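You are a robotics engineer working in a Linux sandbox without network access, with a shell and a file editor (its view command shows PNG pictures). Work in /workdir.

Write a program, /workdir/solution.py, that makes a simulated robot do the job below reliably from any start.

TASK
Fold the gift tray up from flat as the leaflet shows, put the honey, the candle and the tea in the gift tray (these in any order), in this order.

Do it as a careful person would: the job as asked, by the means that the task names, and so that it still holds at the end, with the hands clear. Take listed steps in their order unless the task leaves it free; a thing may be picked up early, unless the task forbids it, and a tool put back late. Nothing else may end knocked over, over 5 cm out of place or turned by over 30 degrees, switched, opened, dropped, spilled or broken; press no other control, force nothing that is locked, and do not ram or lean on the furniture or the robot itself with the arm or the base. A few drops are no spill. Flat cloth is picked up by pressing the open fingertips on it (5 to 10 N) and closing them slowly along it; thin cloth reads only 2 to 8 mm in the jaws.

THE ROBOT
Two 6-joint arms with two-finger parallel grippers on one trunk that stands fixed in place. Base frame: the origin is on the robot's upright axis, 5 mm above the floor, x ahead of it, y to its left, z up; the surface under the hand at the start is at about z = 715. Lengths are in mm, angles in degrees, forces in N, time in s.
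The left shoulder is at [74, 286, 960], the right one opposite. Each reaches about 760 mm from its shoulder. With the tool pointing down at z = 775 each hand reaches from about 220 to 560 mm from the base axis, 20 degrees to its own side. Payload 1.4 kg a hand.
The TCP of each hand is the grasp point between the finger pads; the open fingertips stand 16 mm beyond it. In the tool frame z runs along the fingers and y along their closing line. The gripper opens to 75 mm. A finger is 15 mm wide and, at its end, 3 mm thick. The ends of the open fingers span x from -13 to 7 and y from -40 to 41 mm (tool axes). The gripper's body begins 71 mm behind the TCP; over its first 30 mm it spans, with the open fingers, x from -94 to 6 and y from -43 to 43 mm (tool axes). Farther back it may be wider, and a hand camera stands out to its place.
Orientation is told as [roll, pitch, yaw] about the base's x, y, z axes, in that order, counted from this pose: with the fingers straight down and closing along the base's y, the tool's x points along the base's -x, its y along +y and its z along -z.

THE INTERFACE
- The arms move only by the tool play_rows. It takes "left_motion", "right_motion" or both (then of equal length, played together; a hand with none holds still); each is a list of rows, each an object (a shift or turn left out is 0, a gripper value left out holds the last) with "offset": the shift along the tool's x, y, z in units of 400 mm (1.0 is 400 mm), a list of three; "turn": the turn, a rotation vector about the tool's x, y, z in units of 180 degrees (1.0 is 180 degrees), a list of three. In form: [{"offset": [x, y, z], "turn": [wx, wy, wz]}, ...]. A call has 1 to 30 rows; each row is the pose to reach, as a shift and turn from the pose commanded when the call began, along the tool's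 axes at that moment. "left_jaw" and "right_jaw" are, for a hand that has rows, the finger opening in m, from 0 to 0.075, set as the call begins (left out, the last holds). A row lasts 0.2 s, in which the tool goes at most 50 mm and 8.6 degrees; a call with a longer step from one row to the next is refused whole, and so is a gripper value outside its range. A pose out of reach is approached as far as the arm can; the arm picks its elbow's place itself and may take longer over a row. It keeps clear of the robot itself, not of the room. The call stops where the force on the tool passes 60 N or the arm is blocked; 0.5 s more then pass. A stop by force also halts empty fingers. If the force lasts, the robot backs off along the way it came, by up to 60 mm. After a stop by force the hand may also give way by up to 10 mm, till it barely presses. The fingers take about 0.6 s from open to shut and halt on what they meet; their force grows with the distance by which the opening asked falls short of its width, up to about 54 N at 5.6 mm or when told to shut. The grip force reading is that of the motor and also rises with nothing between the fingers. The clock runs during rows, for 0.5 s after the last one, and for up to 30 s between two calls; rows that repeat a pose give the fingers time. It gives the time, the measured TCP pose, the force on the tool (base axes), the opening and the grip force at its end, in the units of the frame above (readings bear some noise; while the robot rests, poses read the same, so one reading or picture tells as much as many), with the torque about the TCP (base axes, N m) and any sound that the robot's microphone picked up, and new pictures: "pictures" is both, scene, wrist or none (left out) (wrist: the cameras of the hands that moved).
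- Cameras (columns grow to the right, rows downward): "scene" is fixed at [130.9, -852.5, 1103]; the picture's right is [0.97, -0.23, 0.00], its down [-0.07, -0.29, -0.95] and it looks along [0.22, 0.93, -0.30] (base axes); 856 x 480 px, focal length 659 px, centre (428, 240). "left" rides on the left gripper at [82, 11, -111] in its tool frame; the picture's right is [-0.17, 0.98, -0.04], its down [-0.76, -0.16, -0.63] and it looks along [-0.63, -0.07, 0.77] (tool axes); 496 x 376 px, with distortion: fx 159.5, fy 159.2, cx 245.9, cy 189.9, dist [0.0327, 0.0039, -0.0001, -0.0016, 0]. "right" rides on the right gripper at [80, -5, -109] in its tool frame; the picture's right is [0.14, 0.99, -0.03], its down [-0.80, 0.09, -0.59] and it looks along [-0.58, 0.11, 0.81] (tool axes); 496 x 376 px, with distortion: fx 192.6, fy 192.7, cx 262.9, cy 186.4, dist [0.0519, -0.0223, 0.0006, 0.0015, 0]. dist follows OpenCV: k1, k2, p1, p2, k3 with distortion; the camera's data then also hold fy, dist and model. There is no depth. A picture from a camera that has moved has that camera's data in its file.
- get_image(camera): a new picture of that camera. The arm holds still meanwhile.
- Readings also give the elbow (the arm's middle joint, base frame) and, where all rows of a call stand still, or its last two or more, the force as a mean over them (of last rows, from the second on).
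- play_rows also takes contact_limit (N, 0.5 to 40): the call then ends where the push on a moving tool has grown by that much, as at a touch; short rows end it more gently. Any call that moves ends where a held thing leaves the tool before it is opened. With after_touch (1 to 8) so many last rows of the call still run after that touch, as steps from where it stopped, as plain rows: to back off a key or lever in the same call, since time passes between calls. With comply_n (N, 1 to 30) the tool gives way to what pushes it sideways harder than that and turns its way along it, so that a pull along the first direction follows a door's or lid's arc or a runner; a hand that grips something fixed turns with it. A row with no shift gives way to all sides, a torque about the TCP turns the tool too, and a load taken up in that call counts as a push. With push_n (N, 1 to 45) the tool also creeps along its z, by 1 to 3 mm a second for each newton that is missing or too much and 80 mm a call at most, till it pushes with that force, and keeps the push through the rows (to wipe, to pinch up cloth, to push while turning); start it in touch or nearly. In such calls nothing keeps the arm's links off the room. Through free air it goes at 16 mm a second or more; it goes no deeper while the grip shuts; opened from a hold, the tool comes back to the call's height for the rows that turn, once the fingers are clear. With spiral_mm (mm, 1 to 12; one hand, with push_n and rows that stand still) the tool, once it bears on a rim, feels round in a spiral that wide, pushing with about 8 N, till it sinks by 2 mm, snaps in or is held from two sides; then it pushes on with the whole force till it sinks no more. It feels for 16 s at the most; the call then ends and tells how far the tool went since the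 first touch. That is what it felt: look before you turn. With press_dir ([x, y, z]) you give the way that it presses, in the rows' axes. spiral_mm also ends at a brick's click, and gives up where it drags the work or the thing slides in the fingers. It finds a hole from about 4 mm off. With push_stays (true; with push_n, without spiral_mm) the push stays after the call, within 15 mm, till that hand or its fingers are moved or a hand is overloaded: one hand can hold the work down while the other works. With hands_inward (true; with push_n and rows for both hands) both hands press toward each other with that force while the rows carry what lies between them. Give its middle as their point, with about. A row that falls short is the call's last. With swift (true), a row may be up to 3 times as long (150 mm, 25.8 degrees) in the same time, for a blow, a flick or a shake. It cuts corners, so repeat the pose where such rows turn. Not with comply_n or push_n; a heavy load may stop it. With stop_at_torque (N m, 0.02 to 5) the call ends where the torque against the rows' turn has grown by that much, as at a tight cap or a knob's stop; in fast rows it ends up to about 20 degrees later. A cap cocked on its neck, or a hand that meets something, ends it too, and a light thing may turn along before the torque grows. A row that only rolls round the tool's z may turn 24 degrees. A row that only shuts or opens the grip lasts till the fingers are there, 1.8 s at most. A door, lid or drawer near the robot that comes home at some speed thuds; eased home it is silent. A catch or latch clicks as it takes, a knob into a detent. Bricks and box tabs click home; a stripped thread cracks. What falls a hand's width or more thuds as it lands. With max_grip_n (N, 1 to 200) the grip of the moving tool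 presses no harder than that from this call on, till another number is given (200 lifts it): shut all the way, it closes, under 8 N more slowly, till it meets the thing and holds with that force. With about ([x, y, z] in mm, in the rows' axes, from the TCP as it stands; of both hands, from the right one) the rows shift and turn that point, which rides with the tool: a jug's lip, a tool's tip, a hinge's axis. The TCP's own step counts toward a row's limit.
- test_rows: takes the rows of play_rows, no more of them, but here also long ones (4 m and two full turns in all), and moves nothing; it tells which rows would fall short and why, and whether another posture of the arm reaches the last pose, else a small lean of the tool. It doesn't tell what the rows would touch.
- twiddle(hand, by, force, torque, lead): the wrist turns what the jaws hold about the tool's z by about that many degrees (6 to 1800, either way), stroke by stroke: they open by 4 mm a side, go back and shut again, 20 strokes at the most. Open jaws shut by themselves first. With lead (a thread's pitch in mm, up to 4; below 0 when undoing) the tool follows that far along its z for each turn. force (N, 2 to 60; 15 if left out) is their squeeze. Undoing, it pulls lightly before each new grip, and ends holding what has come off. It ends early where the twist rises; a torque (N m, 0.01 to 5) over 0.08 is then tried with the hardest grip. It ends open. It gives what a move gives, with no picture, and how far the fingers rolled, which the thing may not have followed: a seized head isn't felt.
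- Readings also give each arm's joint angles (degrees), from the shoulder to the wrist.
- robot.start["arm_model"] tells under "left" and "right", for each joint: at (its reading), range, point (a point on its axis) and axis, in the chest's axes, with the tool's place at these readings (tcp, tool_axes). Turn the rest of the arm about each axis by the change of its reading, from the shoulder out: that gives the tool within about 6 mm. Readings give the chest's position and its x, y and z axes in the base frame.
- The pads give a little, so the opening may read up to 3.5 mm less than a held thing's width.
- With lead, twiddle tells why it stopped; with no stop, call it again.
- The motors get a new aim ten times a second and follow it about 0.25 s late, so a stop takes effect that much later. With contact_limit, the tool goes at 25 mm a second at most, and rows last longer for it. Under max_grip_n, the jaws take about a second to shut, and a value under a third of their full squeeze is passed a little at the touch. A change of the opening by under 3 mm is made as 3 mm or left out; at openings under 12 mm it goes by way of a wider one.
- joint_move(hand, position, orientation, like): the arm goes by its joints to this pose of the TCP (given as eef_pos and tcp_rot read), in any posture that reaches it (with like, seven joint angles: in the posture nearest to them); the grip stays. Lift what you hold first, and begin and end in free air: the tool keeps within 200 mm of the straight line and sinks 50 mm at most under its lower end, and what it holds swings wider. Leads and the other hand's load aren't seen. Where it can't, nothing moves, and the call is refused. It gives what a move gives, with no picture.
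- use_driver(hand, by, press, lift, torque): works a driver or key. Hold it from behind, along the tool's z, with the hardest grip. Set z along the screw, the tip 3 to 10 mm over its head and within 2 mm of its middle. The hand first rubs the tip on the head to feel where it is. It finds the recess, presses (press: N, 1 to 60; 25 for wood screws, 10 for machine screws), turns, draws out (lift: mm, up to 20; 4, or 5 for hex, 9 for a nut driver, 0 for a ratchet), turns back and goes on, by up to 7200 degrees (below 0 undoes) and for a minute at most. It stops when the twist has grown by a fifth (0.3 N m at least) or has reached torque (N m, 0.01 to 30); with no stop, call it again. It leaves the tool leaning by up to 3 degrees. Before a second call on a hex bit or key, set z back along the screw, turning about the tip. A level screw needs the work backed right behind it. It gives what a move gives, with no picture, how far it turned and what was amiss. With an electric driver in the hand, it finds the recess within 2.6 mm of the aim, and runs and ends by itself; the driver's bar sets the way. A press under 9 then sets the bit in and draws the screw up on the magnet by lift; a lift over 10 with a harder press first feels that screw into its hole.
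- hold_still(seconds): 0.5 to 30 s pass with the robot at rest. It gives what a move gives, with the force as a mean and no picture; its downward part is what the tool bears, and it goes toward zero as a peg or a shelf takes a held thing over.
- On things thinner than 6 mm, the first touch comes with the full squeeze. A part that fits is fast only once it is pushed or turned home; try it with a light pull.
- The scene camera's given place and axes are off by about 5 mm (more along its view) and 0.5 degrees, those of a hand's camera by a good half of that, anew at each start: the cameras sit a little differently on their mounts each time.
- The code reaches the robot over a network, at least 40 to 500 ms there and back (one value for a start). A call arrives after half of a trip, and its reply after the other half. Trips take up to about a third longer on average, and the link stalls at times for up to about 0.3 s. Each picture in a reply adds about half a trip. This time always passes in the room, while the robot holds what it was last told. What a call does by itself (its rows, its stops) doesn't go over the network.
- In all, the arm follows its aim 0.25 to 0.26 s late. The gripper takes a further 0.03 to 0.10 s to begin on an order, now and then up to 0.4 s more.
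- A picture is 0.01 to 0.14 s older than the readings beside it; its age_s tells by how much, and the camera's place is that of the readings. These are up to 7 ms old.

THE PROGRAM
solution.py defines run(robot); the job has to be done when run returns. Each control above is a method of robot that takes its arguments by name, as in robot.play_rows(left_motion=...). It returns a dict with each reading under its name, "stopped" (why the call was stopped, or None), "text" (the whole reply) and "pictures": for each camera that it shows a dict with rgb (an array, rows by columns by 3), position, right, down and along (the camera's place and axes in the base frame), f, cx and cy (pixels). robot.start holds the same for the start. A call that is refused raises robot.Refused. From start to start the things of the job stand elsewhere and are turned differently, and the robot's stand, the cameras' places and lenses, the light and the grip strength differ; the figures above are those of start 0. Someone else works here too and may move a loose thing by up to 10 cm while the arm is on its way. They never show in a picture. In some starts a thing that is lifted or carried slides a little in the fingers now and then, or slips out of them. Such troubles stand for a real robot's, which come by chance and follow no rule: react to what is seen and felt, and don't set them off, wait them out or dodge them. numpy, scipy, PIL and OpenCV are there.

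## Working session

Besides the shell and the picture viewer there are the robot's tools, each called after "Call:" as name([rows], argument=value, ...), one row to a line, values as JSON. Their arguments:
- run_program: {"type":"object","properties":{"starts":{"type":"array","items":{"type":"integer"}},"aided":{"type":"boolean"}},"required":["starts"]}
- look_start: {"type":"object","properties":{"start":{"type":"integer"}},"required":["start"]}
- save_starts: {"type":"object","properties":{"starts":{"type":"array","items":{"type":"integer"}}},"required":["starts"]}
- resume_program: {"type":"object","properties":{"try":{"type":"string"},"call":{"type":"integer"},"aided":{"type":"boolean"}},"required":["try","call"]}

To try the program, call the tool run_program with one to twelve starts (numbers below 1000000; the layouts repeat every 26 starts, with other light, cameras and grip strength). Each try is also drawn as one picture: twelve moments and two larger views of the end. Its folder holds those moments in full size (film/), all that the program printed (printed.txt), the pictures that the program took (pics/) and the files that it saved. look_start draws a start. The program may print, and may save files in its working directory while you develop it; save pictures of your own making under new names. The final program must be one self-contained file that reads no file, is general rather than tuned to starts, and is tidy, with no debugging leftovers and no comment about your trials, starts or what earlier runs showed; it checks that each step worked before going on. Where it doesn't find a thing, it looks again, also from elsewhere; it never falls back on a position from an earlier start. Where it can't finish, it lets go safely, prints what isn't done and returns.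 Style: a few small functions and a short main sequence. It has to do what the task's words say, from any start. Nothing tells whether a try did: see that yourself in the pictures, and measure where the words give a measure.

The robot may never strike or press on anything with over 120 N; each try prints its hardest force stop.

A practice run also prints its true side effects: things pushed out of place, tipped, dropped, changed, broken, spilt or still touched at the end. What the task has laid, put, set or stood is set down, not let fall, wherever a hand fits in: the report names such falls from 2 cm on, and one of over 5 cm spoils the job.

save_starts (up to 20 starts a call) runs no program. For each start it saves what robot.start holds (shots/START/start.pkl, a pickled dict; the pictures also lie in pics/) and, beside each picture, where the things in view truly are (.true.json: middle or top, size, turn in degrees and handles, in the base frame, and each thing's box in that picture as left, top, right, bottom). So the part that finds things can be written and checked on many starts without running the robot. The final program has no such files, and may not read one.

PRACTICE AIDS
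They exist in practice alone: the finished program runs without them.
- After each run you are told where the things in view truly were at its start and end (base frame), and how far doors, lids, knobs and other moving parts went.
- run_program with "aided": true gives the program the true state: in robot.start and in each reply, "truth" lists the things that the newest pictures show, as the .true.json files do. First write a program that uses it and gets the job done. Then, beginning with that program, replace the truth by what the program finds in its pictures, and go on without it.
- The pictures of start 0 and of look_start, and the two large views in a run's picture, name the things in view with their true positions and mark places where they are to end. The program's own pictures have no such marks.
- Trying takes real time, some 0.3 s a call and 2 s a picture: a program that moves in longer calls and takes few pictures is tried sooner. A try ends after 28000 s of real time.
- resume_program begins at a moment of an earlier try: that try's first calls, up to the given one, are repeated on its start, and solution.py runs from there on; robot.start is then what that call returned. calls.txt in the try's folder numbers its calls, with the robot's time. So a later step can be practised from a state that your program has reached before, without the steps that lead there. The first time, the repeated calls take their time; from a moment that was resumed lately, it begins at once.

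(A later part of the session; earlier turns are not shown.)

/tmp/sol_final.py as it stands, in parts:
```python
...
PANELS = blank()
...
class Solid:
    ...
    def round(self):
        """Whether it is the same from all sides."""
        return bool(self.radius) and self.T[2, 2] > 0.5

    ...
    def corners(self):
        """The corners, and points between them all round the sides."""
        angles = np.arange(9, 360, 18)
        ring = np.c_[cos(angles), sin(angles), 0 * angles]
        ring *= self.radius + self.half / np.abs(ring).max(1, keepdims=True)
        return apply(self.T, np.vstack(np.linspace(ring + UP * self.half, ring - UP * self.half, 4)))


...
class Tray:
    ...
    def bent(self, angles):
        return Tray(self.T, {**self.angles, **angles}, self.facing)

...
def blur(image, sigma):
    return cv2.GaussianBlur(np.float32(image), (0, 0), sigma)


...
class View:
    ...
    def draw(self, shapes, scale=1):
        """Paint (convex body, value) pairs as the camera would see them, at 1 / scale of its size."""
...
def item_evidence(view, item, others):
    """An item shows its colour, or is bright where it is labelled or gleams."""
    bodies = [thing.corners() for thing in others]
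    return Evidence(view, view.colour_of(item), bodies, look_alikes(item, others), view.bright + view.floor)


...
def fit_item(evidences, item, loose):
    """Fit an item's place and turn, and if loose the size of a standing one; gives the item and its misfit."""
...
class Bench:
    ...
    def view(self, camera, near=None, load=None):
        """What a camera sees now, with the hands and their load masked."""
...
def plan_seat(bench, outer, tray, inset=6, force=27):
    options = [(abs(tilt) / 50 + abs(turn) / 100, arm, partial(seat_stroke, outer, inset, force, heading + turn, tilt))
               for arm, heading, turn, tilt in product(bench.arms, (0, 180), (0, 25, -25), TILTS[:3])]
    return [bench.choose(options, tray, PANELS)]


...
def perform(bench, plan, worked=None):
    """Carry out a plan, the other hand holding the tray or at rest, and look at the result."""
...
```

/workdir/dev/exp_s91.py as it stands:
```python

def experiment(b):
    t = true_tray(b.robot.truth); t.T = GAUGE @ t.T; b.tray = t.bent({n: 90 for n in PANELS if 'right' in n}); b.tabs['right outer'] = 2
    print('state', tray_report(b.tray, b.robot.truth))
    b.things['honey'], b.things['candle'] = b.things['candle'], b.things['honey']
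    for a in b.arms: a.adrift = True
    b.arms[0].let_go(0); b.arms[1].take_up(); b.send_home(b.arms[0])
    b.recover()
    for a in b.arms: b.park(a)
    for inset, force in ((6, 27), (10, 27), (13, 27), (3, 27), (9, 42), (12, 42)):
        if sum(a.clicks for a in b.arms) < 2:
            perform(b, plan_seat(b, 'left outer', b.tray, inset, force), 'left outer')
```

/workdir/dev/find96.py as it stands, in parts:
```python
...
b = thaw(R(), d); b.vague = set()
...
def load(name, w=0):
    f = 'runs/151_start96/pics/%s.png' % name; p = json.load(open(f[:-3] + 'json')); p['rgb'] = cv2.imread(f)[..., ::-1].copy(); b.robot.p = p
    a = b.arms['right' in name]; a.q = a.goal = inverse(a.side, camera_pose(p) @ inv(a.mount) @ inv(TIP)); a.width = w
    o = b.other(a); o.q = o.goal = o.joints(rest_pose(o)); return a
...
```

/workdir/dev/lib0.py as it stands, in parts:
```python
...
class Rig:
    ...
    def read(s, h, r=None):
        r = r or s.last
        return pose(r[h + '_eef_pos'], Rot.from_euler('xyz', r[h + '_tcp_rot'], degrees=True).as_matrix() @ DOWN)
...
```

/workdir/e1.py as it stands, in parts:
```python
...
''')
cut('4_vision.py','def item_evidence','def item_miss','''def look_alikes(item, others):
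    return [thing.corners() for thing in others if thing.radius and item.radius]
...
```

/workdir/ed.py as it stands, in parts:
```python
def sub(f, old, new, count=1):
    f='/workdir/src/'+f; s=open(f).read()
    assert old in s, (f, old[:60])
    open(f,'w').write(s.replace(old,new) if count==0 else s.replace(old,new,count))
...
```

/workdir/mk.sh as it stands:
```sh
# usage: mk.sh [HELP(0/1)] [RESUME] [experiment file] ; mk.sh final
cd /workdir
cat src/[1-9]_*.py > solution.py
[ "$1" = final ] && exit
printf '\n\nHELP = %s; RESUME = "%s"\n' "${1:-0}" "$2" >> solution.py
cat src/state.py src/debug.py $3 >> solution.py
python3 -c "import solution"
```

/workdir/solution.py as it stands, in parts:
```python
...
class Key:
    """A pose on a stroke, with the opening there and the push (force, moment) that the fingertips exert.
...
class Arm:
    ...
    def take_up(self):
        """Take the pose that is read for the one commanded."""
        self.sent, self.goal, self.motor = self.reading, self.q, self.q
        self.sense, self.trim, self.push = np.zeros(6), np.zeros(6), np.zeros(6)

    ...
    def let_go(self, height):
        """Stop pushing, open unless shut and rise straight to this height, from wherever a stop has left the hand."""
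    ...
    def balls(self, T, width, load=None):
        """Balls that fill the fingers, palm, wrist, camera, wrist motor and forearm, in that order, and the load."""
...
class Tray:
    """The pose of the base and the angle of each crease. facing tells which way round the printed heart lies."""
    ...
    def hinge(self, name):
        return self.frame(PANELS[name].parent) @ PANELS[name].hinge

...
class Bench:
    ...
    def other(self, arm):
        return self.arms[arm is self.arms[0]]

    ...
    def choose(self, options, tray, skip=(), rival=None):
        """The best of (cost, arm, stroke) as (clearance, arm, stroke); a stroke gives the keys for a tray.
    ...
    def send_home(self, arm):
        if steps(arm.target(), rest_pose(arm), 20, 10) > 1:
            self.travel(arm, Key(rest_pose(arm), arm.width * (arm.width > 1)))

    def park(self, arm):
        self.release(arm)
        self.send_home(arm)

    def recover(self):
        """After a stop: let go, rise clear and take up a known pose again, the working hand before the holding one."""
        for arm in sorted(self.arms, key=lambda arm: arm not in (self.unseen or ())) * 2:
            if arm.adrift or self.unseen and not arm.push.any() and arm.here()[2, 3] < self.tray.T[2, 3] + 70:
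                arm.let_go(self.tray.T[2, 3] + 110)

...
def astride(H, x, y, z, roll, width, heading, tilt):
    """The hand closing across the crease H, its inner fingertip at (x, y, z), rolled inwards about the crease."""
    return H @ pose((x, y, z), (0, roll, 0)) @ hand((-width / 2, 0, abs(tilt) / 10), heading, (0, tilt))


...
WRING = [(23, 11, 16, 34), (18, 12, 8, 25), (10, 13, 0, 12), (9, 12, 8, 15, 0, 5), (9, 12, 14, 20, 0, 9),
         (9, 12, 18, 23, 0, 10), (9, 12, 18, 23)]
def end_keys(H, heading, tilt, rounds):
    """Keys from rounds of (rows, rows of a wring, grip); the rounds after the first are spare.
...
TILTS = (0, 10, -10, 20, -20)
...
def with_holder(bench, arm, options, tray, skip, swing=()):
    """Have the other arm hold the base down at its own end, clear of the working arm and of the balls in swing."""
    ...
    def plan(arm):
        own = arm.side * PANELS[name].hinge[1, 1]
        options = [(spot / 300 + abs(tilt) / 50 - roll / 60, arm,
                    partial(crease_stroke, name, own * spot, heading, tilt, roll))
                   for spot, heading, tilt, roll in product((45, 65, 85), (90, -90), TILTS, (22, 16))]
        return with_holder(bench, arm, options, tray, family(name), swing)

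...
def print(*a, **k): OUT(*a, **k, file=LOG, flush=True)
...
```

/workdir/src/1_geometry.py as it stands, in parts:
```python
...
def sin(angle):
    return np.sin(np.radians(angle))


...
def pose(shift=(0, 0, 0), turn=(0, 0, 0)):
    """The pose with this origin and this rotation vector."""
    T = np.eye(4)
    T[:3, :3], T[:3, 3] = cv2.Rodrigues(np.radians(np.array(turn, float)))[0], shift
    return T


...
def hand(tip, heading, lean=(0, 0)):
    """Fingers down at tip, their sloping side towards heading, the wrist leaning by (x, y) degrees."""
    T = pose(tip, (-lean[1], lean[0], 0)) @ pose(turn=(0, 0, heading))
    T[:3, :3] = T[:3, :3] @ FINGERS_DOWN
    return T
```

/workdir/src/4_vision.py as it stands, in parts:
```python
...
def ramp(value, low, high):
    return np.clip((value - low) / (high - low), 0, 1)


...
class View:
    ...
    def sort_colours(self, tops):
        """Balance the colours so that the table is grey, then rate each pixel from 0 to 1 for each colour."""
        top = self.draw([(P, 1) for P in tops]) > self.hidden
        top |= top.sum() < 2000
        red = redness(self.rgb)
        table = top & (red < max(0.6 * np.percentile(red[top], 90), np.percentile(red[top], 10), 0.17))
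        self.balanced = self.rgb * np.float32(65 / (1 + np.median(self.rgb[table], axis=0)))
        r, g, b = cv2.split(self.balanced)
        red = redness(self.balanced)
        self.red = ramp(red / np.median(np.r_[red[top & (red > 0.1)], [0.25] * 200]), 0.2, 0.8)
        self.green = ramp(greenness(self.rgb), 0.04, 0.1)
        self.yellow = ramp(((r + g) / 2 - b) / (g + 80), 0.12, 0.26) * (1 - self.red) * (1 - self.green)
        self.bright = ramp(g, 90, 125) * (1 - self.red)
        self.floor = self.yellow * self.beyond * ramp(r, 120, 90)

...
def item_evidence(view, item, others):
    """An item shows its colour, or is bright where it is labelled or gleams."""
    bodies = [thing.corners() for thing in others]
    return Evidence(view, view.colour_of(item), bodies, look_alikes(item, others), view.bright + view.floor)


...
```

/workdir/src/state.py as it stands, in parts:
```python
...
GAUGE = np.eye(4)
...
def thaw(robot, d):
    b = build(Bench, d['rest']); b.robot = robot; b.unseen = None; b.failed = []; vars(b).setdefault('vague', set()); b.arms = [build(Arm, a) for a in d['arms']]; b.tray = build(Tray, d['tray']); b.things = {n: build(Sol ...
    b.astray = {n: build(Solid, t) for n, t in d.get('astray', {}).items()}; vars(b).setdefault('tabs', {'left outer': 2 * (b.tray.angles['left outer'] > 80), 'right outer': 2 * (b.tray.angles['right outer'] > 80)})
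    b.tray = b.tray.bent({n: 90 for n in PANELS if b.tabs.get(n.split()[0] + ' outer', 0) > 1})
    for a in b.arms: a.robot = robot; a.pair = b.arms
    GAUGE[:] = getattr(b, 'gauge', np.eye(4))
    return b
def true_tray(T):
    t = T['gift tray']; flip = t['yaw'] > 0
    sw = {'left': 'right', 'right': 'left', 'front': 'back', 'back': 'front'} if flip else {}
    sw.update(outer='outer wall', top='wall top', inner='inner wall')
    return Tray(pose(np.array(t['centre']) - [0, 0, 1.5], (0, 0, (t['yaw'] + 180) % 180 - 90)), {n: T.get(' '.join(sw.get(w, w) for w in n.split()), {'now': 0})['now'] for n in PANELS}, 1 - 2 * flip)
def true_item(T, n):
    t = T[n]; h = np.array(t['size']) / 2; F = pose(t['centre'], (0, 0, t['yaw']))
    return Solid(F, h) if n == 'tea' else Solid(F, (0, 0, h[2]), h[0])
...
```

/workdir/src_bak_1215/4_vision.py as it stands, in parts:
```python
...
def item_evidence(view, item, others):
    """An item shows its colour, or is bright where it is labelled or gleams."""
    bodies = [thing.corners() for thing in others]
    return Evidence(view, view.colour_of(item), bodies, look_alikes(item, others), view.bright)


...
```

Call:
resume_program(try="151_start91", call=654, aided=true)

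```text
start 91: the program ran to its end; ended at 1292 s after 28 calls; force stops 1, the hardest at 68 N; side effects: none; picture: runs/153_start91/film.png
truly, at the start (base frame, mm): gift tray middle [333.0, -120.0, 723.0], turned -105.0 degrees; honey middle [413.0, 233.0, 752.0], turned 98.0 degrees; gift tray inside top [337.0, -121.0, 724.0], turned -105.0 degrees; candle middle [504.0, -275.0, 755.0], turned 85.0 degrees; tea middle [456.0, -394.0, 760.0], turned -35.0 degrees; gift tray left front ear middle [277.0, 28.0, 723.0], turned to 0.0 degrees (shut 90.0, open 0.0); gift tray right wall top middle [293.0, -275.0, 723.0], turned to 0.0 degrees (shut 90.0, open 0.0); gift tray right inner wall middle [285.0, -303.0, 723.0], turned to 0.0 degrees (shut 90.0, open 0.0); gift tray right outer wall middle [300.0, -246.0, 723.0], turned to 0.0 degrees (shut 90.0, open 0.0); gift tray right back ear middle [389.0, -269.0, 723.0], turned to 0.0 degrees (shut 90.0, open 0.0); gift tray left outer wall middle [366.0, 6.0, 723.0], turned to 0.0 degrees (shut 90.0, open 0.0); gift tray left wall top middle [373.0, 35.0, 723.0], turned to 0.0 degrees (shut 90.0, open 0.0); gift tray front wall middle [243.0, -97.0, 723.0], turned to 0.0 degrees (shut 90.0, open 0.0); gift tray left inner wall middle [381.0, 63.0, 723.0], turned to 0.0 degrees (shut 90.0, open 0.0); gift tray right front ear middle [211.0, -222.0, 723.0], turned to 0.0 degrees (shut 90.0, open 0.0); gift tray back wall middle [423.0, -144.0, 723.0], turned to 0.0 degrees (shut 90.0, open 0.0)
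truly, at the end (base frame, mm): gift tray middle [417.0, -70.0, 723.0], turned -94.0 degrees; honey middle [413.0, 233.0, 752.0], turned 98.0 degrees; gift tray inside top [421.0, -70.0, 724.0], turned -94.0 degrees; candle middle [504.0, -275.0, 755.0], turned 85.0 degrees; tea middle [456.0, -394.0, 760.0], turned -35.0 degrees; gift tray left wall top middle [424.0, 30.0, 777.0], turned to 70.0 degrees (shut 90.0, open 0.0); gift tray left inner wall middle [423.0, 26.0, 752.0], turned to 107.8 degrees (shut 90.0, open 0.0); gift tray left outer wall middle [424.0, 34.0, 749.0], turned to 89.7 degrees (shut 90.0, open 0.0); gift tray back wall middle [484.0, -74.0, 749.0], turned to 88.7 degrees (shut 90.0, open 0.0); gift tray front wall middle [350.0, -65.0, 749.0], turned to 88.8 degrees (shut 90.0, open 0.0); gift tray right wall top middle [410.0, -170.0, 776.0], turned to 83.8 degrees (shut 90.0, open 0.0); gift tray right inner wall middle [410.0, -166.0, 750.0], turned to 95.4 degrees (shut 90.0, open 0.0); gift tray right outer wall middle [409.0, -173.0, 749.0], turned to 89.5 degrees (shut 90.0, open 0.0); leaflet middle [724.0, -104.0, 841.0], turned -98.0 degrees
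truly, parts that move: gift tray left front ear turns from 90 (shut) to 0 (open) degrees: 0 at the start, -33.2 to 152.4 on the way, 89.6 at the end; gift tray right wall top turns from 90 (shut) to 0 (open) degrees: 0 at the start, 0 to 99.6 on the way, 83.8 at the end; gift tray right inner wall turns from 90 (shut) to 0 (open) degrees: 0 at the start, -0.5 to 109.5 on the way, 95.4 at the end; gift tray right outer wall turns from 90 (shut) to 0 (open) degrees: 0 at the start, 0 to 90.6 on the way, 89.5 at the end; gift tray right back ear turns from 90 (shut) to 0 (open) degrees: 0 at the start, -46.3 to 156.6 on the way, 89.6 at the end; gift tray left outer wall turns from 90 (shut) to 0 (open) degrees: 0 at the start, 0 to 90.6 on the way, 89.7 at the end; gift tray left wall top turns from 90 (shut) to 0 (open) degrees: 0 at the start, 0 to 98.8 on the way, 70 at the end; gift tray front wall turns from 90 (shut) to 0 (open) degrees: 0 at the start, 0 to 148 on the way, 88.8 at the end
END calls 682 time 1292.0 cpu 4
```

```bash
cd /workdir; sed -E 's/ (FW|BW|[LR][FB]E|R[OTI])=[-+0-9]+//g' runs/153_start91/log.txt | cut -c1-190 | head -60; cat /tmp/refits.txt | tail -40
```

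```text
state (417,-70,-4) d[0. 0. 0.] 0.0 tilt0 LO=89+0 LT=69+0 LI=108+0
   .656 l [-16  82 124] err [1 0 1] F [-1  0  0] w 0.0 g 38.2 (417,-70,-4) LO=89 LT=69 LI=108
   .658 l [-16  83 124] err [0 0 0] F [-2  1  0] w 0.0 g 38.3 (417,-70,-4) LO=89 LT=69 LI=108
   .660 l [-157  403  204] err [-1  2 -1] F [3 0 1] w 0.0 g 38.6 (417,-70,-4) LO=89 LT=69 LI=108
   .662 r [-10 -57   2] err [0 0 0] F [0 2 0] w 0.0 g 43.8 (417,-70,-4) LO=89 LT=69 LI=108
   .664 r [-10 -59 109] err [ 0 -2 -1] F [ 0  0 -1] w 0.0 g 43.5 (417,-70,-4) LO=89 LT=69 LI=108
   .666 r [-108 -288  204] err [ 0  0 -1] F [ 1  0 -2] w 0.0 g 44.0 (417,-70,-4) LO=89 LT=69 LI=108
#666 t1262 PLAN 1.0 l seat_stroke ['left outer', 6, 27, 0, 0]
   .667 l [ -2  97 115] err [-2  0 -3] F [-3  3  0] w 0.0 g 38.8 (417,-70,-4) LO=89 LT=69 LI=108
#668 track (417,-70,-4) d[ 1.9 -0.7  1.1] 1.7 tilt0 LO=89-2 LT=69+0 LI=108+0
   .669 l [ -2  97 116] err [-2  0 -2] F [-4  4 -1] w 0.0 g 38.2 (417,-70,-4) LO=89 LT=69 LI=108
   .670 l [-2 97 62] err [-2  0 -2] F [0 0 1] w 0.0 g 38.0 (417,-70,-4) LO=89 LT=69 LI=108
   .671 l [-1 97 63] err [-1  0 -1] F [ 2 -1 -1] w 0.0 g 38.7 (417,-70,-4) LO=89 LT=69 LI=108
   .672 l [ 0 97 63] err [ 0  0 -1] F [ 4 -3 -1] w 0.0 g 38.3 (417,-70,-4) LO=89 LT=69 LI=108
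   .673 l [ -3 100  55] err [-3  2  0] F [ 1 -1  3] w 0.0 g 38.9 (417,-70,-4) LO=89 LT=69 LI=108
   .674 l [-3 98 56] err [-3  1  1] F [-1  1  6] w 0.0 g 38.3 (417,-70,-4) LO=89 LT=69 LI=108
   .675 l [-4 97 56] err [-4  0  0] F [ 0  2 32] w 0.0 g 38.6 (417,-70,-4) LO=89 LT=70 LI=107
   .676 l [-4 97 56] err [-4  0  0] F [-1  1 32] w 0.0 g 38.3 (417,-70,-4) LO=89 LT=70 LI=107
   .677 l [ -3 100  57] err [-3  2  0] F [ 0  1 -2] w 0.0 g 39.0 (417,-70,-4) LO=89 LT=70 LI=107
   .678 l [  1  98 119] err [1 1 1] F [ 0  1 -1] w 0.0 g 38.8 (417,-70,-4) LO=89 LT=70 LI=107
   .679 l [ -1  84 128] err [-1  2 -2] F [-7  3 -1] w 0.0 g 38.1 (417,-70,-4) LO=89 LT=70 LI=107
#680 track (417,-70,-4) d[ 1.2  1.5 -0.1] 1.1 tilt0 LO=89+0 LT=70-70 LI=107-108
#680 t1286 PLAN 1.0 l seat_stroke ['left outer', 10, 27, 0, 0]
   .681 l [ -1  95 115] err [-1  1 -2] F [ 3 -3  0] w 0.0 g 38.1 (417,-70,-4) LO=89 LT=70 LI=107
#682 track (417,-70,-4) d[ 1.2  1.5 -0.1] 1.1 tilt0 LO=89+0 LT=70-70 LI=107-108
Traceback (most recent call last):
  File "solution.py", line 1878, in run
    experiment(Bench(spy)) if 'experiment' in globals() else main(spy)
    ~~~~~~~~~~^^^^^^^^^^^^
  File "solution.py", line 1894, in experiment
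    perform(b, plan_seat(b, 'left outer', b.tray, inset, force), 'left outer')
    ~~~~~~~^^^^^^^^^^^^^^^^^^^^^^^^^^^^^^^^^^^^^^^^^^^^^^^^^^^^^^^^^^^^^^^^^^^
  File "solution.py", line 1826, in g
    r = f(*a, **k); return r
  File "solution.py", line 1456, in perform
    make(bench, arm, stroke)
    ~~~~^^^^^^^^^^^^^^^^^^^^
  File "solution.py", line 1433, in make
    track(bench, arm)
    ~~~~~^^^^^^^^^^^^
  File "solution.py", line 1826, in g
    r = f(*a, **k); return r
  File "solution.py", line 1060, in track
    raise Setback("the tray does not look as expected")
<run_path>.Setback: the tray does not look as expected

END calls 682 time 1292.0 cpu 4
132_start76 800 honey old [10.3  1.2] 0.01 new [10.4  1.3] 0.01
132_start76 803 honey old [10.9  1.2] 0.03 new [11.   1.2] 0.02
127_start18 557 candle old [ 12.1 515.4] 0.00 new [ 12.4 515.5] 0.00
127_start18 560 candle old [ 13.3 515.4] 0.02 new [ 13.8 515.6] 0.01
122_start57 605 honey old [2.4 1. ] 0.02 new [2.4 1.1] 0.02
122_start57 608 honey old [2.9 2.5] 0.03 new [2.9 2.4] 0.03
102_start44 629 candle old [-17.1  96.7] 0.05 new [-14.6  95.8] 0.00
102_start44 632 candle old [-15.7  94.8] 0.08 new [-12.   93.9] 0.00
102_start36 628 honey old [-350.9  130.7] 0.38 new [-347.4  128.4] 0.15
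540
```

```bash
cd /workdir && PYTHONPATH=. python3 - <<'E'
from ed import *
sub('4_vision.py', '''        self.bright = ramp(g, 90, 125) * (1 - self.red)
''', '''        self.bright = np.maximum(ramp(g, 90, 125) * (1 - self.red), ramp(r, 65, 90) * self.yellow * self.beyond)
''')
sub('4_vision.py', "view.bright + view.floor)", "view.bright)")
s=open('dev/exp_s91.py').read()
s=s.replace("((6, 27), (10, 27)","((10, 27)").replace("            perform(b, plan_seat(b, 'left outer', b.tray, inset, force), 'left outer')\n","            b.tray = b.tray.bent(dict.fromkeys(PANELS, 90)); perform(b, plan_seat(b, 'left outer', b.tray, inset, force))\n")
open('dev/exp_s91.py','w').write(s)
E
sh mk.sh final; cp solution.py /tmp/sol_final.py; python3 dev/find96.py 2>&1 | tail -10; (timeout 900 python3 dev/refits.py > /tmp/refits.txt 2>&1 &); sh mk.sh 0 151_start91/s654 dev/exp_s91.py
```

```text
  fit (304,52,20) 1.0 0.01 3
  fit (304,52,20) 1.0 0.01 3
  fit (302,61,16) 0.0 0.12 3
  fit (305,54,83) 0.0 0.07 3
9 (304,52,20) 0.7 s
  fit (303,49,0) 1.0 0.00 1
  fit (303,47,0) 1.0 0.01 1
  fit (305,52,0) 1.0 0.01 1
  fit (304,53,0) 1.0 0.00 1
  fit (303,51,0) 1.0 0.00 1
```

Call:
resume_program(try="151_start91", call=654, aided=true)

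```text
start 91: the program ran to its end; ended at 1384 s after 86 calls; force stops 0; side effects: none; picture: runs/154_start91/film.png
truly, at the start (base frame, mm): gift tray middle [333.0, -120.0, 723.0], turned -105.0 degrees; honey middle [413.0, 233.0, 752.0], turned 98.0 degrees; gift tray inside top [337.0, -121.0, 724.0], turned -105.0 degrees; candle middle [504.0, -275.0, 755.0], turned 85.0 degrees; tea middle [456.0, -394.0, 760.0], turned -35.0 degrees; gift tray left front ear middle [277.0, 28.0, 723.0], turned to 0.0 degrees (shut 90.0, open 0.0); gift tray right wall top middle [293.0, -275.0, 723.0], turned to 0.0 degrees (shut 90.0, open 0.0); gift tray right inner wall middle [285.0, -303.0, 723.0], turned to 0.0 degrees (shut 90.0, open 0.0); gift tray right outer wall middle [300.0, -246.0, 723.0], turned to 0.0 degrees (shut 90.0, open 0.0); gift tray right back ear middle [389.0, -269.0, 723.0], turned to 0.0 degrees (shut 90.0, open 0.0); gift tray left outer wall middle [366.0, 6.0, 723.0], turned to 0.0 degrees (shut 90.0, open 0.0); gift tray left wall top middle [373.0, 35.0, 723.0], turned to 0.0 degrees (shut 90.0, open 0.0); gift tray front wall middle [243.0, -97.0, 723.0], turned to 0.0 degrees (shut 90.0, open 0.0); gift tray left inner wall middle [381.0, 63.0, 723.0], turned to 0.0 degrees (shut 90.0, open 0.0); gift tray right front ear middle [211.0, -222.0, 723.0], turned to 0.0 degrees (shut 90.0, open 0.0); gift tray back wall middle [423.0, -144.0, 723.0], turned to 0.0 degrees (shut 90.0, open 0.0)
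truly, at the end (base frame, mm): gift tray middle [417.0, -69.0, 723.0], turned -94.0 degrees; honey middle [413.0, 233.0, 752.0], turned 98.0 degrees; gift tray inside top [421.0, -69.0, 724.0], turned -94.0 degrees; candle middle [504.0, -275.0, 755.0], turned 85.0 degrees; tea middle [456.0, -394.0, 760.0], turned -35.0 degrees; gift tray left wall top middle [424.0, 31.0, 777.0], turned to 70.2 degrees (shut 90.0, open 0.0); gift tray left inner wall middle [423.0, 27.0, 752.0], turned to 107.1 degrees (shut 90.0, open 0.0); gift tray left outer wall middle [424.0, 34.0, 749.0], turned to 89.7 degrees (shut 90.0, open 0.0); gift tray front wall middle [350.0, -64.0, 749.0], turned to 88.8 degrees (shut 90.0, open 0.0); gift tray back wall middle [484.0, -74.0, 749.0], turned to 88.7 degrees (shut 90.0, open 0.0); gift tray right wall top middle [410.0, -169.0, 776.0], turned to 83.8 degrees (shut 90.0, open 0.0); gift tray right inner wall middle [410.0, -165.0, 750.0], turned to 95.4 degrees (shut 90.0, open 0.0); gift tray right outer wall middle [409.0, -172.0, 749.0], turned to 89.5 degrees (shut 90.0, open 0.0); leaflet middle [724.0, -104.0, 841.0], turned -98.0 degrees
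truly, parts that move: gift tray left front ear turns from 90 (shut) to 0 (open) degrees: 0 at the start, 0 to 0 on the way, 0 at the end; gift tray right wall top turns from 90 (shut) to 0 (open) degrees: 0 at the start, 0 to 83.8 on the way, 83.8 at the end; gift tray right inner wall turns from 90 (shut) to 0 (open) degrees: 0 at the start, 0 to 95.4 on the way, 95.4 at the end; gift tray right outer wall turns from 90 (shut) to 0 (open) degrees: 0 at the start, 0 to 89.5 on the way, 89.5 at the end; gift tray right back ear turns from 90 (shut) to 0 (open) degrees: 0 at the start, 0 to 0 on the way, 0 at the end; gift tray left outer wall turns from 90 (shut) to 0 (open) degrees: 0 at the start, 0 to 89.8 on the way, 89.7 at the end; gift tray left wall top turns from 90 (shut) to 0 (open) degrees: 0 at the start, 0 to 71.1 on the way, 70.2 at the end; gift tray front wall turns from 90 (shut) to 0 (open) degrees: 0 at the start, 0 to 88.8 on the way, 88.8 at the end
END calls 740 time 1383.7 cpu 3
```

```bash
cd /workdir; sed -E 's/ (FW|BW|[LR][FB]E|R[OTI])=[-+0-9]+//g; s/ w 0.0 g [0-9.]+//' $(ls -td runs/*_start91 | head -1)/log.txt | cut -c1-150 | tail -n +8 | head -90
```

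```text
#666 t1262 PLAN 1.0 l seat_stroke ['left outer', 10, 27, 0, 0]
   .667 l [ -2  94 116] err [-2  1 -2] F [-5  4  0] (417,-70,-4) LO=89 LT=69 LI=108
#668 track (417,-70,-4) d[-2.6  0.3  0.9] 0.7 tilt0 LO=89+0 LT=69+20 LI=108-18
   .669 l [ -2  93 115] err [-2  0 -3] F [ 5 -4  0] (417,-70,-4) LO=89 LT=69 LI=108
   .670 l [-3 93 62] err [-3 -1 -2] F [1 1 1] (417,-70,-4) LO=89 LT=69 LI=108
   .671 l [ 0 95 63] err [ 0  2 -1] F [ 1 -2  0] (417,-70,-4) LO=89 LT=69 LI=108
   .672 l [ 0 93 62] err [ 0 -1 -2] F [ 4 -3  0] (417,-70,-4) LO=89 LT=69 LI=108
   .673 l [-3 95 62] err [-3  2 -2] F [ 5 -4 -1] (417,-70,-4) LO=89 LT=69 LI=108
   .674 l [-1 93 55] err [-1 -1  0] F [-1  1  1] (417,-70,-4) LO=89 LT=69 LI=108
   .675 l [-1 91 55] err [-1 -2 -1] F [-3  2  6] (417,-69,-4) LO=89 LT=70 LI=107
   .676 l [-1 89 54] err [-1 -4 -1] F [ 1 -1 31] (417,-69,-4) LO=89 LT=70 LI=107
   .677 l [-1 89 54] err [-1 -4 -1] F [ 3 -2 30] (417,-69,-4) LO=89 LT=70 LI=107
   .678 l [-1 94 57] err [-1  0 -1] F [ 0  0 -2] (417,-69,-4) LO=89 LT=69 LI=108
   .679 l [  1  94 119] err [1 1 2] F [ 0  0 -1] (417,-69,-4) LO=89 LT=69 LI=108
   .680 l [-20  47 127] err [-1  1 -3] F [ 3 -4  1] (417,-69,-4) LO=89 LT=69 LI=108
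#681 track (417,-69,-4) d[-0.2  2.8  2.1] 1.0 tilt0 LO=89+0 LT=69+20 LI=108-18
#681 t1286 PLAN 1.0 l seat_stroke ['left outer', 13, 27, 0, 0]
   .682 l [ -1  91 116] err [-1  1 -2] F [-4  4  0] (417,-69,-4) LO=89 LT=69 LI=108
#683 track (417,-69,-4) d[-1.5  0.9  1.9] 0.8 tilt0 LO=89+0 LT=69+20 LI=108-18
   .684 l [  0  92 115] err [ 0  1 -3] F [-4  4 -1] (417,-69,-4) LO=89 LT=69 LI=108
   .685 l [-1 91 61] err [-1  0 -4] F [0 0 1] (417,-69,-4) LO=89 LT=69 LI=108
   .686 l [ 0 93 60] err [ 0  3 -4] F [ 4 -2 -1] (417,-69,-4) LO=89 LT=69 LI=108
   .687 l [-2 91 61] err [-2  1 -3] F [ 4 -2  0] (417,-69,-4) LO=89 LT=69 LI=108
   .688 l [ 0 89 66] err [ 0 -1  1] F [ 0  1 -2] (417,-69,-4) LO=89 LT=69 LI=108
   .689 l [ 0 89 58] err [ 0 -1  3] F [0 1 1] (417,-69,-4) LO=89 LT=69 LI=108
   .690 l [-2 89 54] err [-2 -1 -2] F [0 1 5] (417,-69,-4) LO=89 LT=70 LI=107
   .691 l [-2 89 54] err [-2 -2 -2] F [ 1 -2 30] (417,-69,-4) LO=89 LT=70 LI=107
   .692 l [-2 89 54] err [-2 -2 -2] F [ 2 -3 30] (417,-69,-4) LO=89 LT=70 LI=107
   .693 l [ 0 90 61] err [0 0 3] F [ 2  0 -2] (417,-69,-4) LO=89 LT=70 LI=108
   .694 l [  0  91 122] err [0 0 5] F [ 0 -1  0] (417,-69,-4) LO=89 LT=70 LI=108
   .695 l [-20  47 128] err [-1  1 -2] F [ 5 -4  1] (417,-69,-4) LO=89 LT=70 LI=108
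#696 track (417,-69,-4) d[-0.1  2.6  2.1] 1.0 tilt0 LO=89+0 LT=70+20 LI=108-18
#696 t1310 PLAN 1.0 l seat_stroke ['left outer', 3, 27, 0, 0]
   .697 l [ -1 101 116] err [-1  1 -1] F [-5  5 -1] (417,-69,-4) LO=89 LT=70 LI=108
#698 track (417,-69,-4) d[-2.   0.6  1.9] 0.8 tilt0 LO=89+0 LT=70+20 LI=108-18
   .699 l [ -1 101 117] err [-1  1 -1] F [-2  1  0] (417,-69,-4) LO=89 LT=70 LI=108
   .700 l [ -2 102  61] err [-2  1 -3] F [1 0 1] (417,-69,-4) LO=89 LT=70 LI=108
   .701 l [ -1 103  62] err [-1  3 -3] F [-4  4  0] (417,-69,-4) LO=89 LT=70 LI=108
   .702 l [ -2 101  63] err [-1  1 -1] F [ 0  0 -2] (417,-69,-4) LO=89 LT=70 LI=108
   .703 l [ -1 100  64] err [-1  0  0] F [ 0  1 -1] (417,-69,-4) LO=89 LT=70 LI=108
   .704 l [ -1 100  55] err [-1 -1 -1] F [-1  1  2] (417,-69,-4) LO=89 LT=69 LI=108
   .705 l [ 0 99 55] err [ 0 -2  0] F [ 2 -1  8] (417,-69,-4) LO=89 LT=70 LI=107
   .706 l [ 0 98 55] err [ 0 -2  0] F [ 0  1 30] (417,-69,-4) LO=89 LT=70 LI=107
   .707 l [ 0 98 55] err [ 0 -2  0] F [-1  1 31] (417,-69,-4) LO=89 LT=70 LI=107
   .708 l [ 2 99 59] err [ 2 -2  2] F [-1  2 -1] (417,-69,-4) LO=89 LT=70 LI=107
   .709 l [  2 100 120] err [2 0 2] F [ 0  0 -2] (417,-69,-4) LO=89 LT=70 LI=107
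   .710 l [-20  47 128] err [ 0  1 -2] F [ 3 -3 -1] (417,-69,-4) LO=89 LT=70 LI=107
#711 track (417,-69,-4) d[-0.4  2.5  2.3] 1.0 tilt0 LO=89+0 LT=70+20 LI=107-18
#711 t1334 PLAN 1.0 l seat_stroke ['left outer', 9, 42, 0, 0]
   .712 l [ -1  96 116] err [-1  1 -1] F [-4  5 -2] (417,-69,-4) LO=89 LT=70 LI=107
#713 track (417,-69,-4) d[-2.1  0.8  2.3] 0.7 tilt0 LO=89+0 LT=70+20 LI=107-18
   .714 l [ -1  95 116] err [-1  1 -1] F [0 0 0] (417,-69,-4) LO=89 LT=70 LI=107
   .715 l [-1 95 62] err [-1  1 -3] F [ 0 -1  2] (417,-69,-4) LO=89 LT=70 LI=107
   .716 l [-2 95 62] err [-2  1 -3] F [ 3 -2 -1] (417,-69,-4) LO=89 LT=70 LI=107
   .717 l [ 2 92 66] err [ 2 -2  1] F [ 3 -2  0] (417,-69,-4) LO=89 LT=70 LI=107
   .718 l [ 1 93 65] err [ 1 -2  0] F [-3  2  0] (417,-69,-4) LO=89 LT=70 LI=107
   .719 l [ 0 93 55] err [ 0 -1 -1] F [ 0 -1  1] (417,-69,-4) LO=89 LT=70 LI=107
   .720 l [ 1 92 55] err [ 1 -2  0] F [-2  1  8] (417,-69,-4) LO=89 LT=70 LI=107
   .721 l [ 3 90 58] err [ 3 -5  3] F [ 1 -2 44] (417,-69,-4) LO=89 LT=71 LI=106
   .722 l [ 3 90 58] err [ 3 -5  3] F [ 2 -1 45] (417,-69,-4) LO=89 LT=71 LI=106
   .723 l [ 3 92 60] err [ 3 -2  3] F [ 0  0 -2] (417,-69,-4) LO=89 LT=70 LI=107
   .724 l [  1  95 120] err [1 0 2] F [ 1  0 -2] (417,-69,-4) LO=89 LT=70 LI=107
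   .725 l [-20  47 128] err [-1  1 -2] F [ 4 -3  0] (417,-69,-4) LO=89 LT=70 LI=107
#726 track (417,-69,-4) d[-0.7  2.8  2.9] 1.1 tilt0 LO=89+0 LT=70+20 LI=107-17
#726 t1359 PLAN 1.0 l seat_stroke ['left outer', 12, 42, 0, 0]
   .727 l [ -2  93 116] err [-2  1 -2] F [-4  3  0] (417,-69,-4) LO=89 LT=70 LI=107
#728 track (417,-69,-4) d[-1.8  0.9  2.4] 0.8 tilt0 LO=89+0 LT=70+20 LI=107-17
   .729 l [ -2  93 116] err [-2  2 -2] F [-4  4  0] (417,-69,-4) LO=89 LT=70 LI=107
   .730 l [-2 93 62] err [-2  1 -3] F [0 0 1] (417,-69,-4) LO=89 LT=70 LI=107
   .731 l [ 0 91 63] err [ 0  0 -1] F [-1  1 -1] (417,-69,-4) LO=89 LT=70 LI=107
   .732 l [-1 91 64] err [-1  0  0] F [ 0  0 -2] (417,-69,-4) LO=89 LT=70 LI=107
   .733 l [-2 91 54] err [-2  0 -1] F [0 1 1] (417,-69,-4) LO=89 LT=70 LI=107
   .734 l [-2 90 53] err [-2 -1 -2] F [-2  1  5] (417,-69,-4) LO=89 LT=70 LI=106
   .735 l [-1 87 56] err [ 0 -5  1] F [ 0 -1 44] (417,-69,-4) LO=89 LT=70 LI=106
   .736 l [-1 87 56] err [-1 -5  1] F [ 1 -1 44] (417,-69,-4) LO=89 LT=70 LI=106
   .737 l [-1 91 57] err [ 0 -1  0] F [ 0  1 -1] (417,-69,-4) LO=89 LT=70 LI=107
   .738 l [  0  91 117] err [ 0 -1  0] F [ 1 -1 -2] (417,-69,-4) LO=89 LT=70 LI=107
   .739 l [-20  47 127] err [-1  1 -3] F [ 3 -2  0] (417,-69,-4) LO=89 LT=70 LI=107
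#740 track (417,-69,-4) d[-0.4  2.8  2.7] 1.2 tilt0 LO=89+0 LT=70+20 LI=107-17
END calls 740 time 1383.7 cpu 3
```

```bash
cd /workdir && sed -n '/^def hand/,/^def [a-gi-z]/p' src/1_geometry.py; cat > dev/exp_l0.py <<'E'

def setup(b):
    t = true_tray(b.robot.truth); t.T = GAUGE @ t.T; b.tray = t.bent({n: 90 for n in PANELS}); b.tabs['right outer'] = 2
    b.things['honey'], b.things['candle'] = b.things['candle'], b.things['honey']
    for a in b.arms: a.adrift = True
    b.arms[0].let_go(0); b.arms[1].take_up(); b.send_home(b.arms[0])
    b.recover()
    for a in b.arms: b.park(a)
E
cat > dev/exp_l1.py <<'E'

def wring_stroke(outer, heading, tilt, tray):
    return end_keys(tray.hinge(outer), heading, tilt, [([(30, 90, 0, 52), (30, 30, 0, 52), (25, 13, 0, 42)], WRING[2:], 45), ([], WRING[2:], 200)])
def experiment(b):
    setup(b); arm = b.arms[0]
    options = [(abs(tilt) / 50, arm, partial(wring_stroke, 'left outer', heading, tilt)) for heading, tilt in product((90, -90), TILTS)]
    perform(b, with_holder(b, arm, options, b.tray, [name for name in PANELS if arm.name in name]))
E
cat > dev/exp_l2.py <<'E'

def latch_stroke(outer, heading, tilt, roll, tray):
    """Push the foot of an upright end's inner wall outwards, so that tabs which rest on the base drop into their slots."""
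    def key(x, z, force=0, **how):
        return Key(astride(H, x, 0, z, roll, 0, heading, tilt), push=-force * H[:3, 0], **how)

    H = tray.hinge(outer)
    come = [key(70, 90), key(50, 40, rest=0), key(28, 12, exact=True)]
    return come + [key(11, 10, force, speed=25, rest=4) for force in (2, 7, 11, 15, 0)] + [key(30, 20)] + come[:1]
def plan_latch(bench, outer, tray):
    holder = bench.arms["right" in outer]
    arm, skip = bench.other(holder), [name for name in PANELS if holder.name in name]
    options = [(abs(tilt) / 50 - roll / 60, arm, partial(latch_stroke, outer, heading, tilt, roll))
               for heading, tilt, roll in product((90, -90, 60, -60), TILTS, (45, 38, 30))]
    job = bench.choose(options, tray, skip)
    holds = [(lean / 60 + abs(tilt) / 50 + abs(sin(heading)) / 3, holder, partial(hold_stroke, PANELS[outer].hinge @ hand((7, 0, 56), heading, (-lean, tilt))))
             for heading, lean, tilt in product(range(0, 360, 30), (0, 10, 20), TILTS[:3])]
    return [bench.choose(holds, tray, skip, np.vstack([arm.balls(key.T, 0) for key in job[2](tray)])), job]
def experiment(b):
    setup(b); plan = plan_latch(b, 'left outer', b.tray); print(plan[0][2].args[0])
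    perform(b, plan)
    for a in b.arms: b.park(a)
E
cat > /tmp/t.py <<'E'
exec(open('solution.py').read().split('\n\nHELP = ')[0]); exec(open('src/state.py').read()); exec(open('dev/exp_l2.py').read())
d, n, T = pickle.load(open('runs/151_start91/s654.pkl', 'rb')); b = thaw(None, d)
for x, y, a in ((417, -70, -4), (385, 0, 0), (360, -120, 10)):
  b.tray = Tray(GAUGE @ pose((x, y, 721.5), (0, 0, a)), dict.fromkeys(PANELS, 90))
  for o in b.tabs:
    p = plan_latch(b, o, b.tray); S = p[0][2].args[0]; print(x, y, o, '%.2f %.2f' % (p[0][0], p[1][0]), p[1][2].args, S[:3, 0], S[:3, 2])
E
python3 /tmp/t.py; cat /tmp/refits.txt; sh mk.sh 0 151_start91/s654 "dev/exp_l0.py dev/exp_l2.py"
```

```text
def hand(tip, heading, lean=(0, 0)):
    """Fingers down at tip, their sloping side towards heading, the wrist leaning by (x, y) degrees."""
    T = pose(tip, (-lean[1], lean[0], 0)) @ pose(turn=(0, 0, heading))
    T[:3, :3] = T[:3, :3] @ FINGERS_DOWN
    return T


417 -70 left outer 0.03 1.00 ('left outer', 90, 0, 30) [-0.  -0.9  0.3] [ 0.  -0.3 -0.9]
417 -70 right outer 0.12 1.00 ('right outer', -90, 0, 30) [-1.  0.  0.] [ 0.   0.3 -0.9]
385 0 left outer 0.01 1.00 ('left outer', 90, 0, 30) [-0.5 -0.8  0.3] [ 0.  -0.3 -0.9]
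385 0 right outer 0.01 1.00 ('right outer', -90, 0, 30) [-0.5  0.8  0.3] [ 0.   0.3 -0.9]
360 -120 left outer 0.01 1.00 ('left outer', 90, 0, 30) [-0.5 -0.8  0.3] [ 0.  -0.3 -0.9]
360 -120 right outer 0.12 1.00 ('right outer', -90, 0, 30) [-1.  0.  0.] [ 0.   0.3 -0.9]
132_start76 800 honey old [9.9 1.1] 0.00 new [10.7  0.9] 0.01
132_start76 803 honey old [10.6  1. ] 0.01 new [13.1  1.2] 0.07
127_start18 557 candle old [ 11.8 515.5] 0.00 new [ 13.8 515.8] 0.01
127_start18 560 candle old [ 12.8 515.2] 0.01 new [ 21.5 517.3] 0.07
122_start57 605 honey old [2.3 1. ] 0.01 new [2.7 1. ] 0.02
122_start57 608 honey old [2.7 2.4] 0.03 new [3.4 2.4] 0.04
102_start44 629 candle old [-17.1  96.7] 0.05 new [-14.7  95.8] 0.00
102_start44 632 candle old [-15.8  94.8] 0.08 new [-11.9  93.9] 0.00
102_start36 628 honey old [-351.   130.8] 0.38 new [-335.2  117. ] 0.38
540
```

```bash
cd /workdir && python3 - <<'E'
s=open('dev/exp_l2.py').read()
s=s.replace("hand((7, 0, 56), heading","hand((7, spot, 56), heading").replace("for heading, lean, tilt in product(range(0, 360, 30), (0, 10, 20), TILTS[:3])]","for spot, heading, lean, tilt in product((0, 40, -40), range(0, 360, 30), (0, 10, 20, 28), TILTS)]")
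open('dev/exp_l2.py','w').write(s)
E
sed -i 's/S\[:3, 0\], S\[:3, 2\]/S[:3, 0], S[:3, 2], S[:3, 3]/' /tmp/t.py; time python3 /tmp/t.py; sh mk.sh 0 151_start91/s654 "dev/exp_l0.py dev/exp_l2.py"
cat > dev/refits2.py <<'E'
import sys, json, glob, os
exec(open('/tmp/sol_final.py').read()); exec(open('src/state.py').read())
class R:
    def get_image(s, camera): return {'pictures': {camera: s.p}}
ims = []
for run in '132_start76 127_start18 122_start57 102_start44 102_start36'.split():
    f = 'runs/%s/record.pkl' % run
    for r in pickle.load(open(f, 'rb')):
        name = r.get('item')
        if name not in r['truth'] or name not in r['state']['things'] or r['state']['rest'].get('brink') is None: continue
        b = thaw(R(), r['state']); b.robot.p = dict(r['picture'], rgb=cv2.imread(os.path.dirname(f) + '/v%04d.png' % r['n'])[..., ::-1].copy())
        item = b.things.pop(name); v = b.view(r['camera'], near=item if 'take' in r['by'] else None)
        if (blur(v.draw([(item.corners(), 1)]), 8) * v.floor).sum() < 3: continue
        t = GAUGE @ true_item(r['truth'], name).T; rr, g, _ = cv2.split(v.balanced); b0 = ramp(g, 90, 125) * (1 - v.red); Y = v.yellow * v.beyond; out = []
        for fl, mb in ((0 * Y, 0 * Y), (Y * ramp(rr, 120, 90), Y), (Y * ramp(rr, 120, 90), Y * ramp(rr, 40, 80)), (Y * ramp(rr, 110, 70), Y * ramp(rr, 40, 80)), (0.7 * Y * ramp(rr, 120, 90), Y * ramp(rr, 50, 90)), (0.7 * Y * ramp(rr, 120, 90), Y)):
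            v.floor, v.bright = fl, np.maximum(b0, mb); new = fit_item([item_evidence(v, item, b.things.values())], item, False); out.append('%s %.2f' % ((new[0].T - t)[:2, 3].round().astype(int), new[1]))
        print(run, r['n'], *out, flush=True)
E
python3 dev/refits2.py
```

```text
417 -70 left outer 1.00 1.00 ('left outer', 90, 0, 30) [-0.5 -0.8  0.3] [ 0.  -0.3 -0.9] [-40.   96.3  57.5]
417 -70 right outer 1.00 1.00 ('right outer', -90, 0, 30) [-0.9  0.5  0.2] [ 0.   0.3 -0.9] [-40.  -96.3  57.5]
385 0 left outer 1.00 1.00 ('left outer', 90, 0, 30) [-0.9 -0.5  0.2] [ 0.  -0.3 -0.9] [-40.   96.3  57.5]
385 0 right outer 1.00 1.00 ('right outer', -90, 0, 30) [-0.9  0.5  0.2] [ 0.   0.3 -0.9] [-40.  -96.3  57.5]
360 -120 left outer 0.73 1.00 ('left outer', 90, 0, 30) [-0.   0.9 -0.5] [ 0.  -0.5 -0.9] [-40.   96.3  57.5]
360 -120 right outer 1.00 1.00 ('right outer', -90, 0, 30) [-0.9  0.5  0.2] [ 0.   0.3 -0.9] [-40.  -96.3  57.5]
132_start76 800 [10  1] 0.01 [10  1] 0.01 [10  1] 0.01 [10  1] 0.00 [10  1] 0.00 [10  1] 0.00
132_start76 803 [11  1] 0.03 [11  1] 0.02 [11  1] 0.03 [11  1] 0.02 [11  1] 0.03 [11  1] 0.01
127_start18 557 [ 12 515] 0.00 [ 13 516] 0.00 [ 13 516] 0.00 [ 12 515] 0.00 [ 12 515] 0.00 [ 12 516] 0.00
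127_start18 560 [ 13 515] 0.02 [ 14 516] 0.01 [ 15 516] 0.02 [ 14 515] 0.01 [ 14 516] 0.02 [ 13 515] 0.00
122_start57 605 [2 1] 0.02 [2 1] 0.02 [3 1] 0.02 [3 1] 0.02 [3 1] 0.02 [2 1] 0.01
122_start57 608 [3 2] 0.03 [3 2] 0.03 [3 2] 0.04 [3 2] 0.03 [3 2] 0.04 [3 2] 0.03
102_start44 629 [-17  97] 0.05 [-15  96] 0.00 [-15  96] 0.00 [-16  96] 0.00 [-15  96] 0.01 [-15  96] 0.01
102_start44 632 [-16  95] 0.08 [-12  94] 0.00 [-12  94] 0.00 [-13  94] 0.00 [-13  94] 0.01 [-13  94] 0.01
102_start36 628 [-351  131] 0.38 [-347  128] 0.15 [-342  123] 0.26 [-342  123] 0.26 [-343  123] 0.27 [-348  129] 0.16
real	0m8.542s
user	0m8.611s
sys	0m0.066s
```

Call:
resume_program(try="151_start91", call=654, aided=true)

```text
start 91: the program ran to its end; ended at 1296 s after 34 calls; force stops 0; side effects: gift left roll is still touched; gift left inner is still touched; picture: runs/155_start91/film.png
truly, at the start (base frame, mm): gift tray middle [333.0, -120.0, 723.0], turned -105.0 degrees; honey middle [413.0, 233.0, 752.0], turned 98.0 degrees; gift tray inside top [337.0, -121.0, 724.0], turned -105.0 degrees; candle middle [504.0, -275.0, 755.0], turned 85.0 degrees; tea middle [456.0, -394.0, 760.0], turned -35.0 degrees; gift tray left front ear middle [277.0, 28.0, 723.0], turned to 0.0 degrees (shut 90.0, open 0.0); gift tray right wall top middle [293.0, -275.0, 723.0], turned to 0.0 degrees (shut 90.0, open 0.0); gift tray right inner wall middle [285.0, -303.0, 723.0], turned to 0.0 degrees (shut 90.0, open 0.0); gift tray right outer wall middle [300.0, -246.0, 723.0], turned to 0.0 degrees (shut 90.0, open 0.0); gift tray right back ear middle [389.0, -269.0, 723.0], turned to 0.0 degrees (shut 90.0, open 0.0); gift tray left outer wall middle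 [366.0, 6.0, 723.0], turned to 0.0 degrees (shut 90.0, open 0.0); gift tray left wall top middle [373.0, 35.0, 723.0], turned to 0.0 degrees (shut 90.0, open 0.0); gift tray front wall middle [243.0, -97.0, 723.0], turned to 0.0 degrees (shut 90.0, open 0.0); gift tray left inner wall middle [381.0, 63.0, 723.0], turned to 0.0 degrees (shut 90.0, open 0.0); gift tray right front ear middle [211.0, -222.0, 723.0], turned to 0.0 degrees (shut 90.0, open 0.0); gift tray back wall middle [423.0, -144.0, 723.0], turned to 0.0 degrees (shut 90.0, open 0.0)
truly, at the end (base frame, mm): gift tray middle [417.0, -70.0, 723.0], turned -94.0 degrees; honey middle [413.0, 233.0, 752.0], turned 98.0 degrees; gift tray inside top [421.0, -70.0, 724.0], turned -94.0 degrees; candle middle [504.0, -275.0, 755.0], turned 85.0 degrees; gift tray left inner wall middle [423.0, 26.0, 752.0], turned to 106.9 degrees (shut 90.0, open 0.0); gift tray left outer wall middle [424.0, 34.0, 749.0], turned to 89.7 degrees (shut 90.0, open 0.0); gift tray left wall top middle [424.0, 30.0, 777.0], turned to 70.6 degrees (shut 90.0, open 0.0); gift tray left front ear middle [386.0, 33.0, 748.0], turned to 89.6 degrees (shut 90.0, open 0.0); gift tray back wall middle [484.0, -74.0, 749.0], turned to 88.7 degrees (shut 90.0, open 0.0); gift tray front wall middle [350.0, -65.0, 749.0], turned to 88.8 degrees (shut 90.0, open 0.0); gift tray right inner wall middle [411.0, -166.0, 750.0], turned to 95.4 degrees (shut 90.0, open 0.0); gift tray right wall top middle [410.0, -170.0, 776.0], turned to 83.8 degrees (shut 90.0, open 0.0); gift tray right outer wall middle [410.0, -173.0, 749.0], turned to 89.5 degrees (shut 90.0, open 0.0); gift tray right front ear middle [373.0, -167.0, 748.0], turned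 to 89.6 degrees (shut 90.0, open 0.0); leaflet middle [724.0, -104.0, 841.0], turned -98.0 degrees
truly, parts that move: gift tray left front ear turns from 90 (shut) to 0 (open) degrees: 0 at the start, 0 to 89.6 on the way, 89.6 at the end; gift tray right wall top turns from 90 (shut) to 0 (open) degrees: 0 at the start, 0 to 83.8 on the way, 83.8 at the end; gift tray right inner wall turns from 90 (shut) to 0 (open) degrees: 0 at the start, 0 to 95.4 on the way, 95.4 at the end; gift tray right outer wall turns from 90 (shut) to 0 (open) degrees: 0 at the start, 0 to 89.5 on the way, 89.5 at the end; gift tray right back ear turns from 90 (shut) to 0 (open) degrees: 0 at the start, 0 to 0 on the way, 0 at the end; gift tray left outer wall turns from 90 (shut) to 0 (open) degrees: 0 at the start, 0 to 89.9 on the way, 89.7 at the end; gift tray left wall top turns from 90 (shut) to 0 (open) degrees: 0 at the start, 0 to 70.7 on the way, 70.6 at the end; gift tray front wall turns from 90 (shut) to 0 (open) degrees: 0 at the start, 0 to 88.8 on the way, 88.8 at the end
END calls 688 time 1296.3 cpu 1
```

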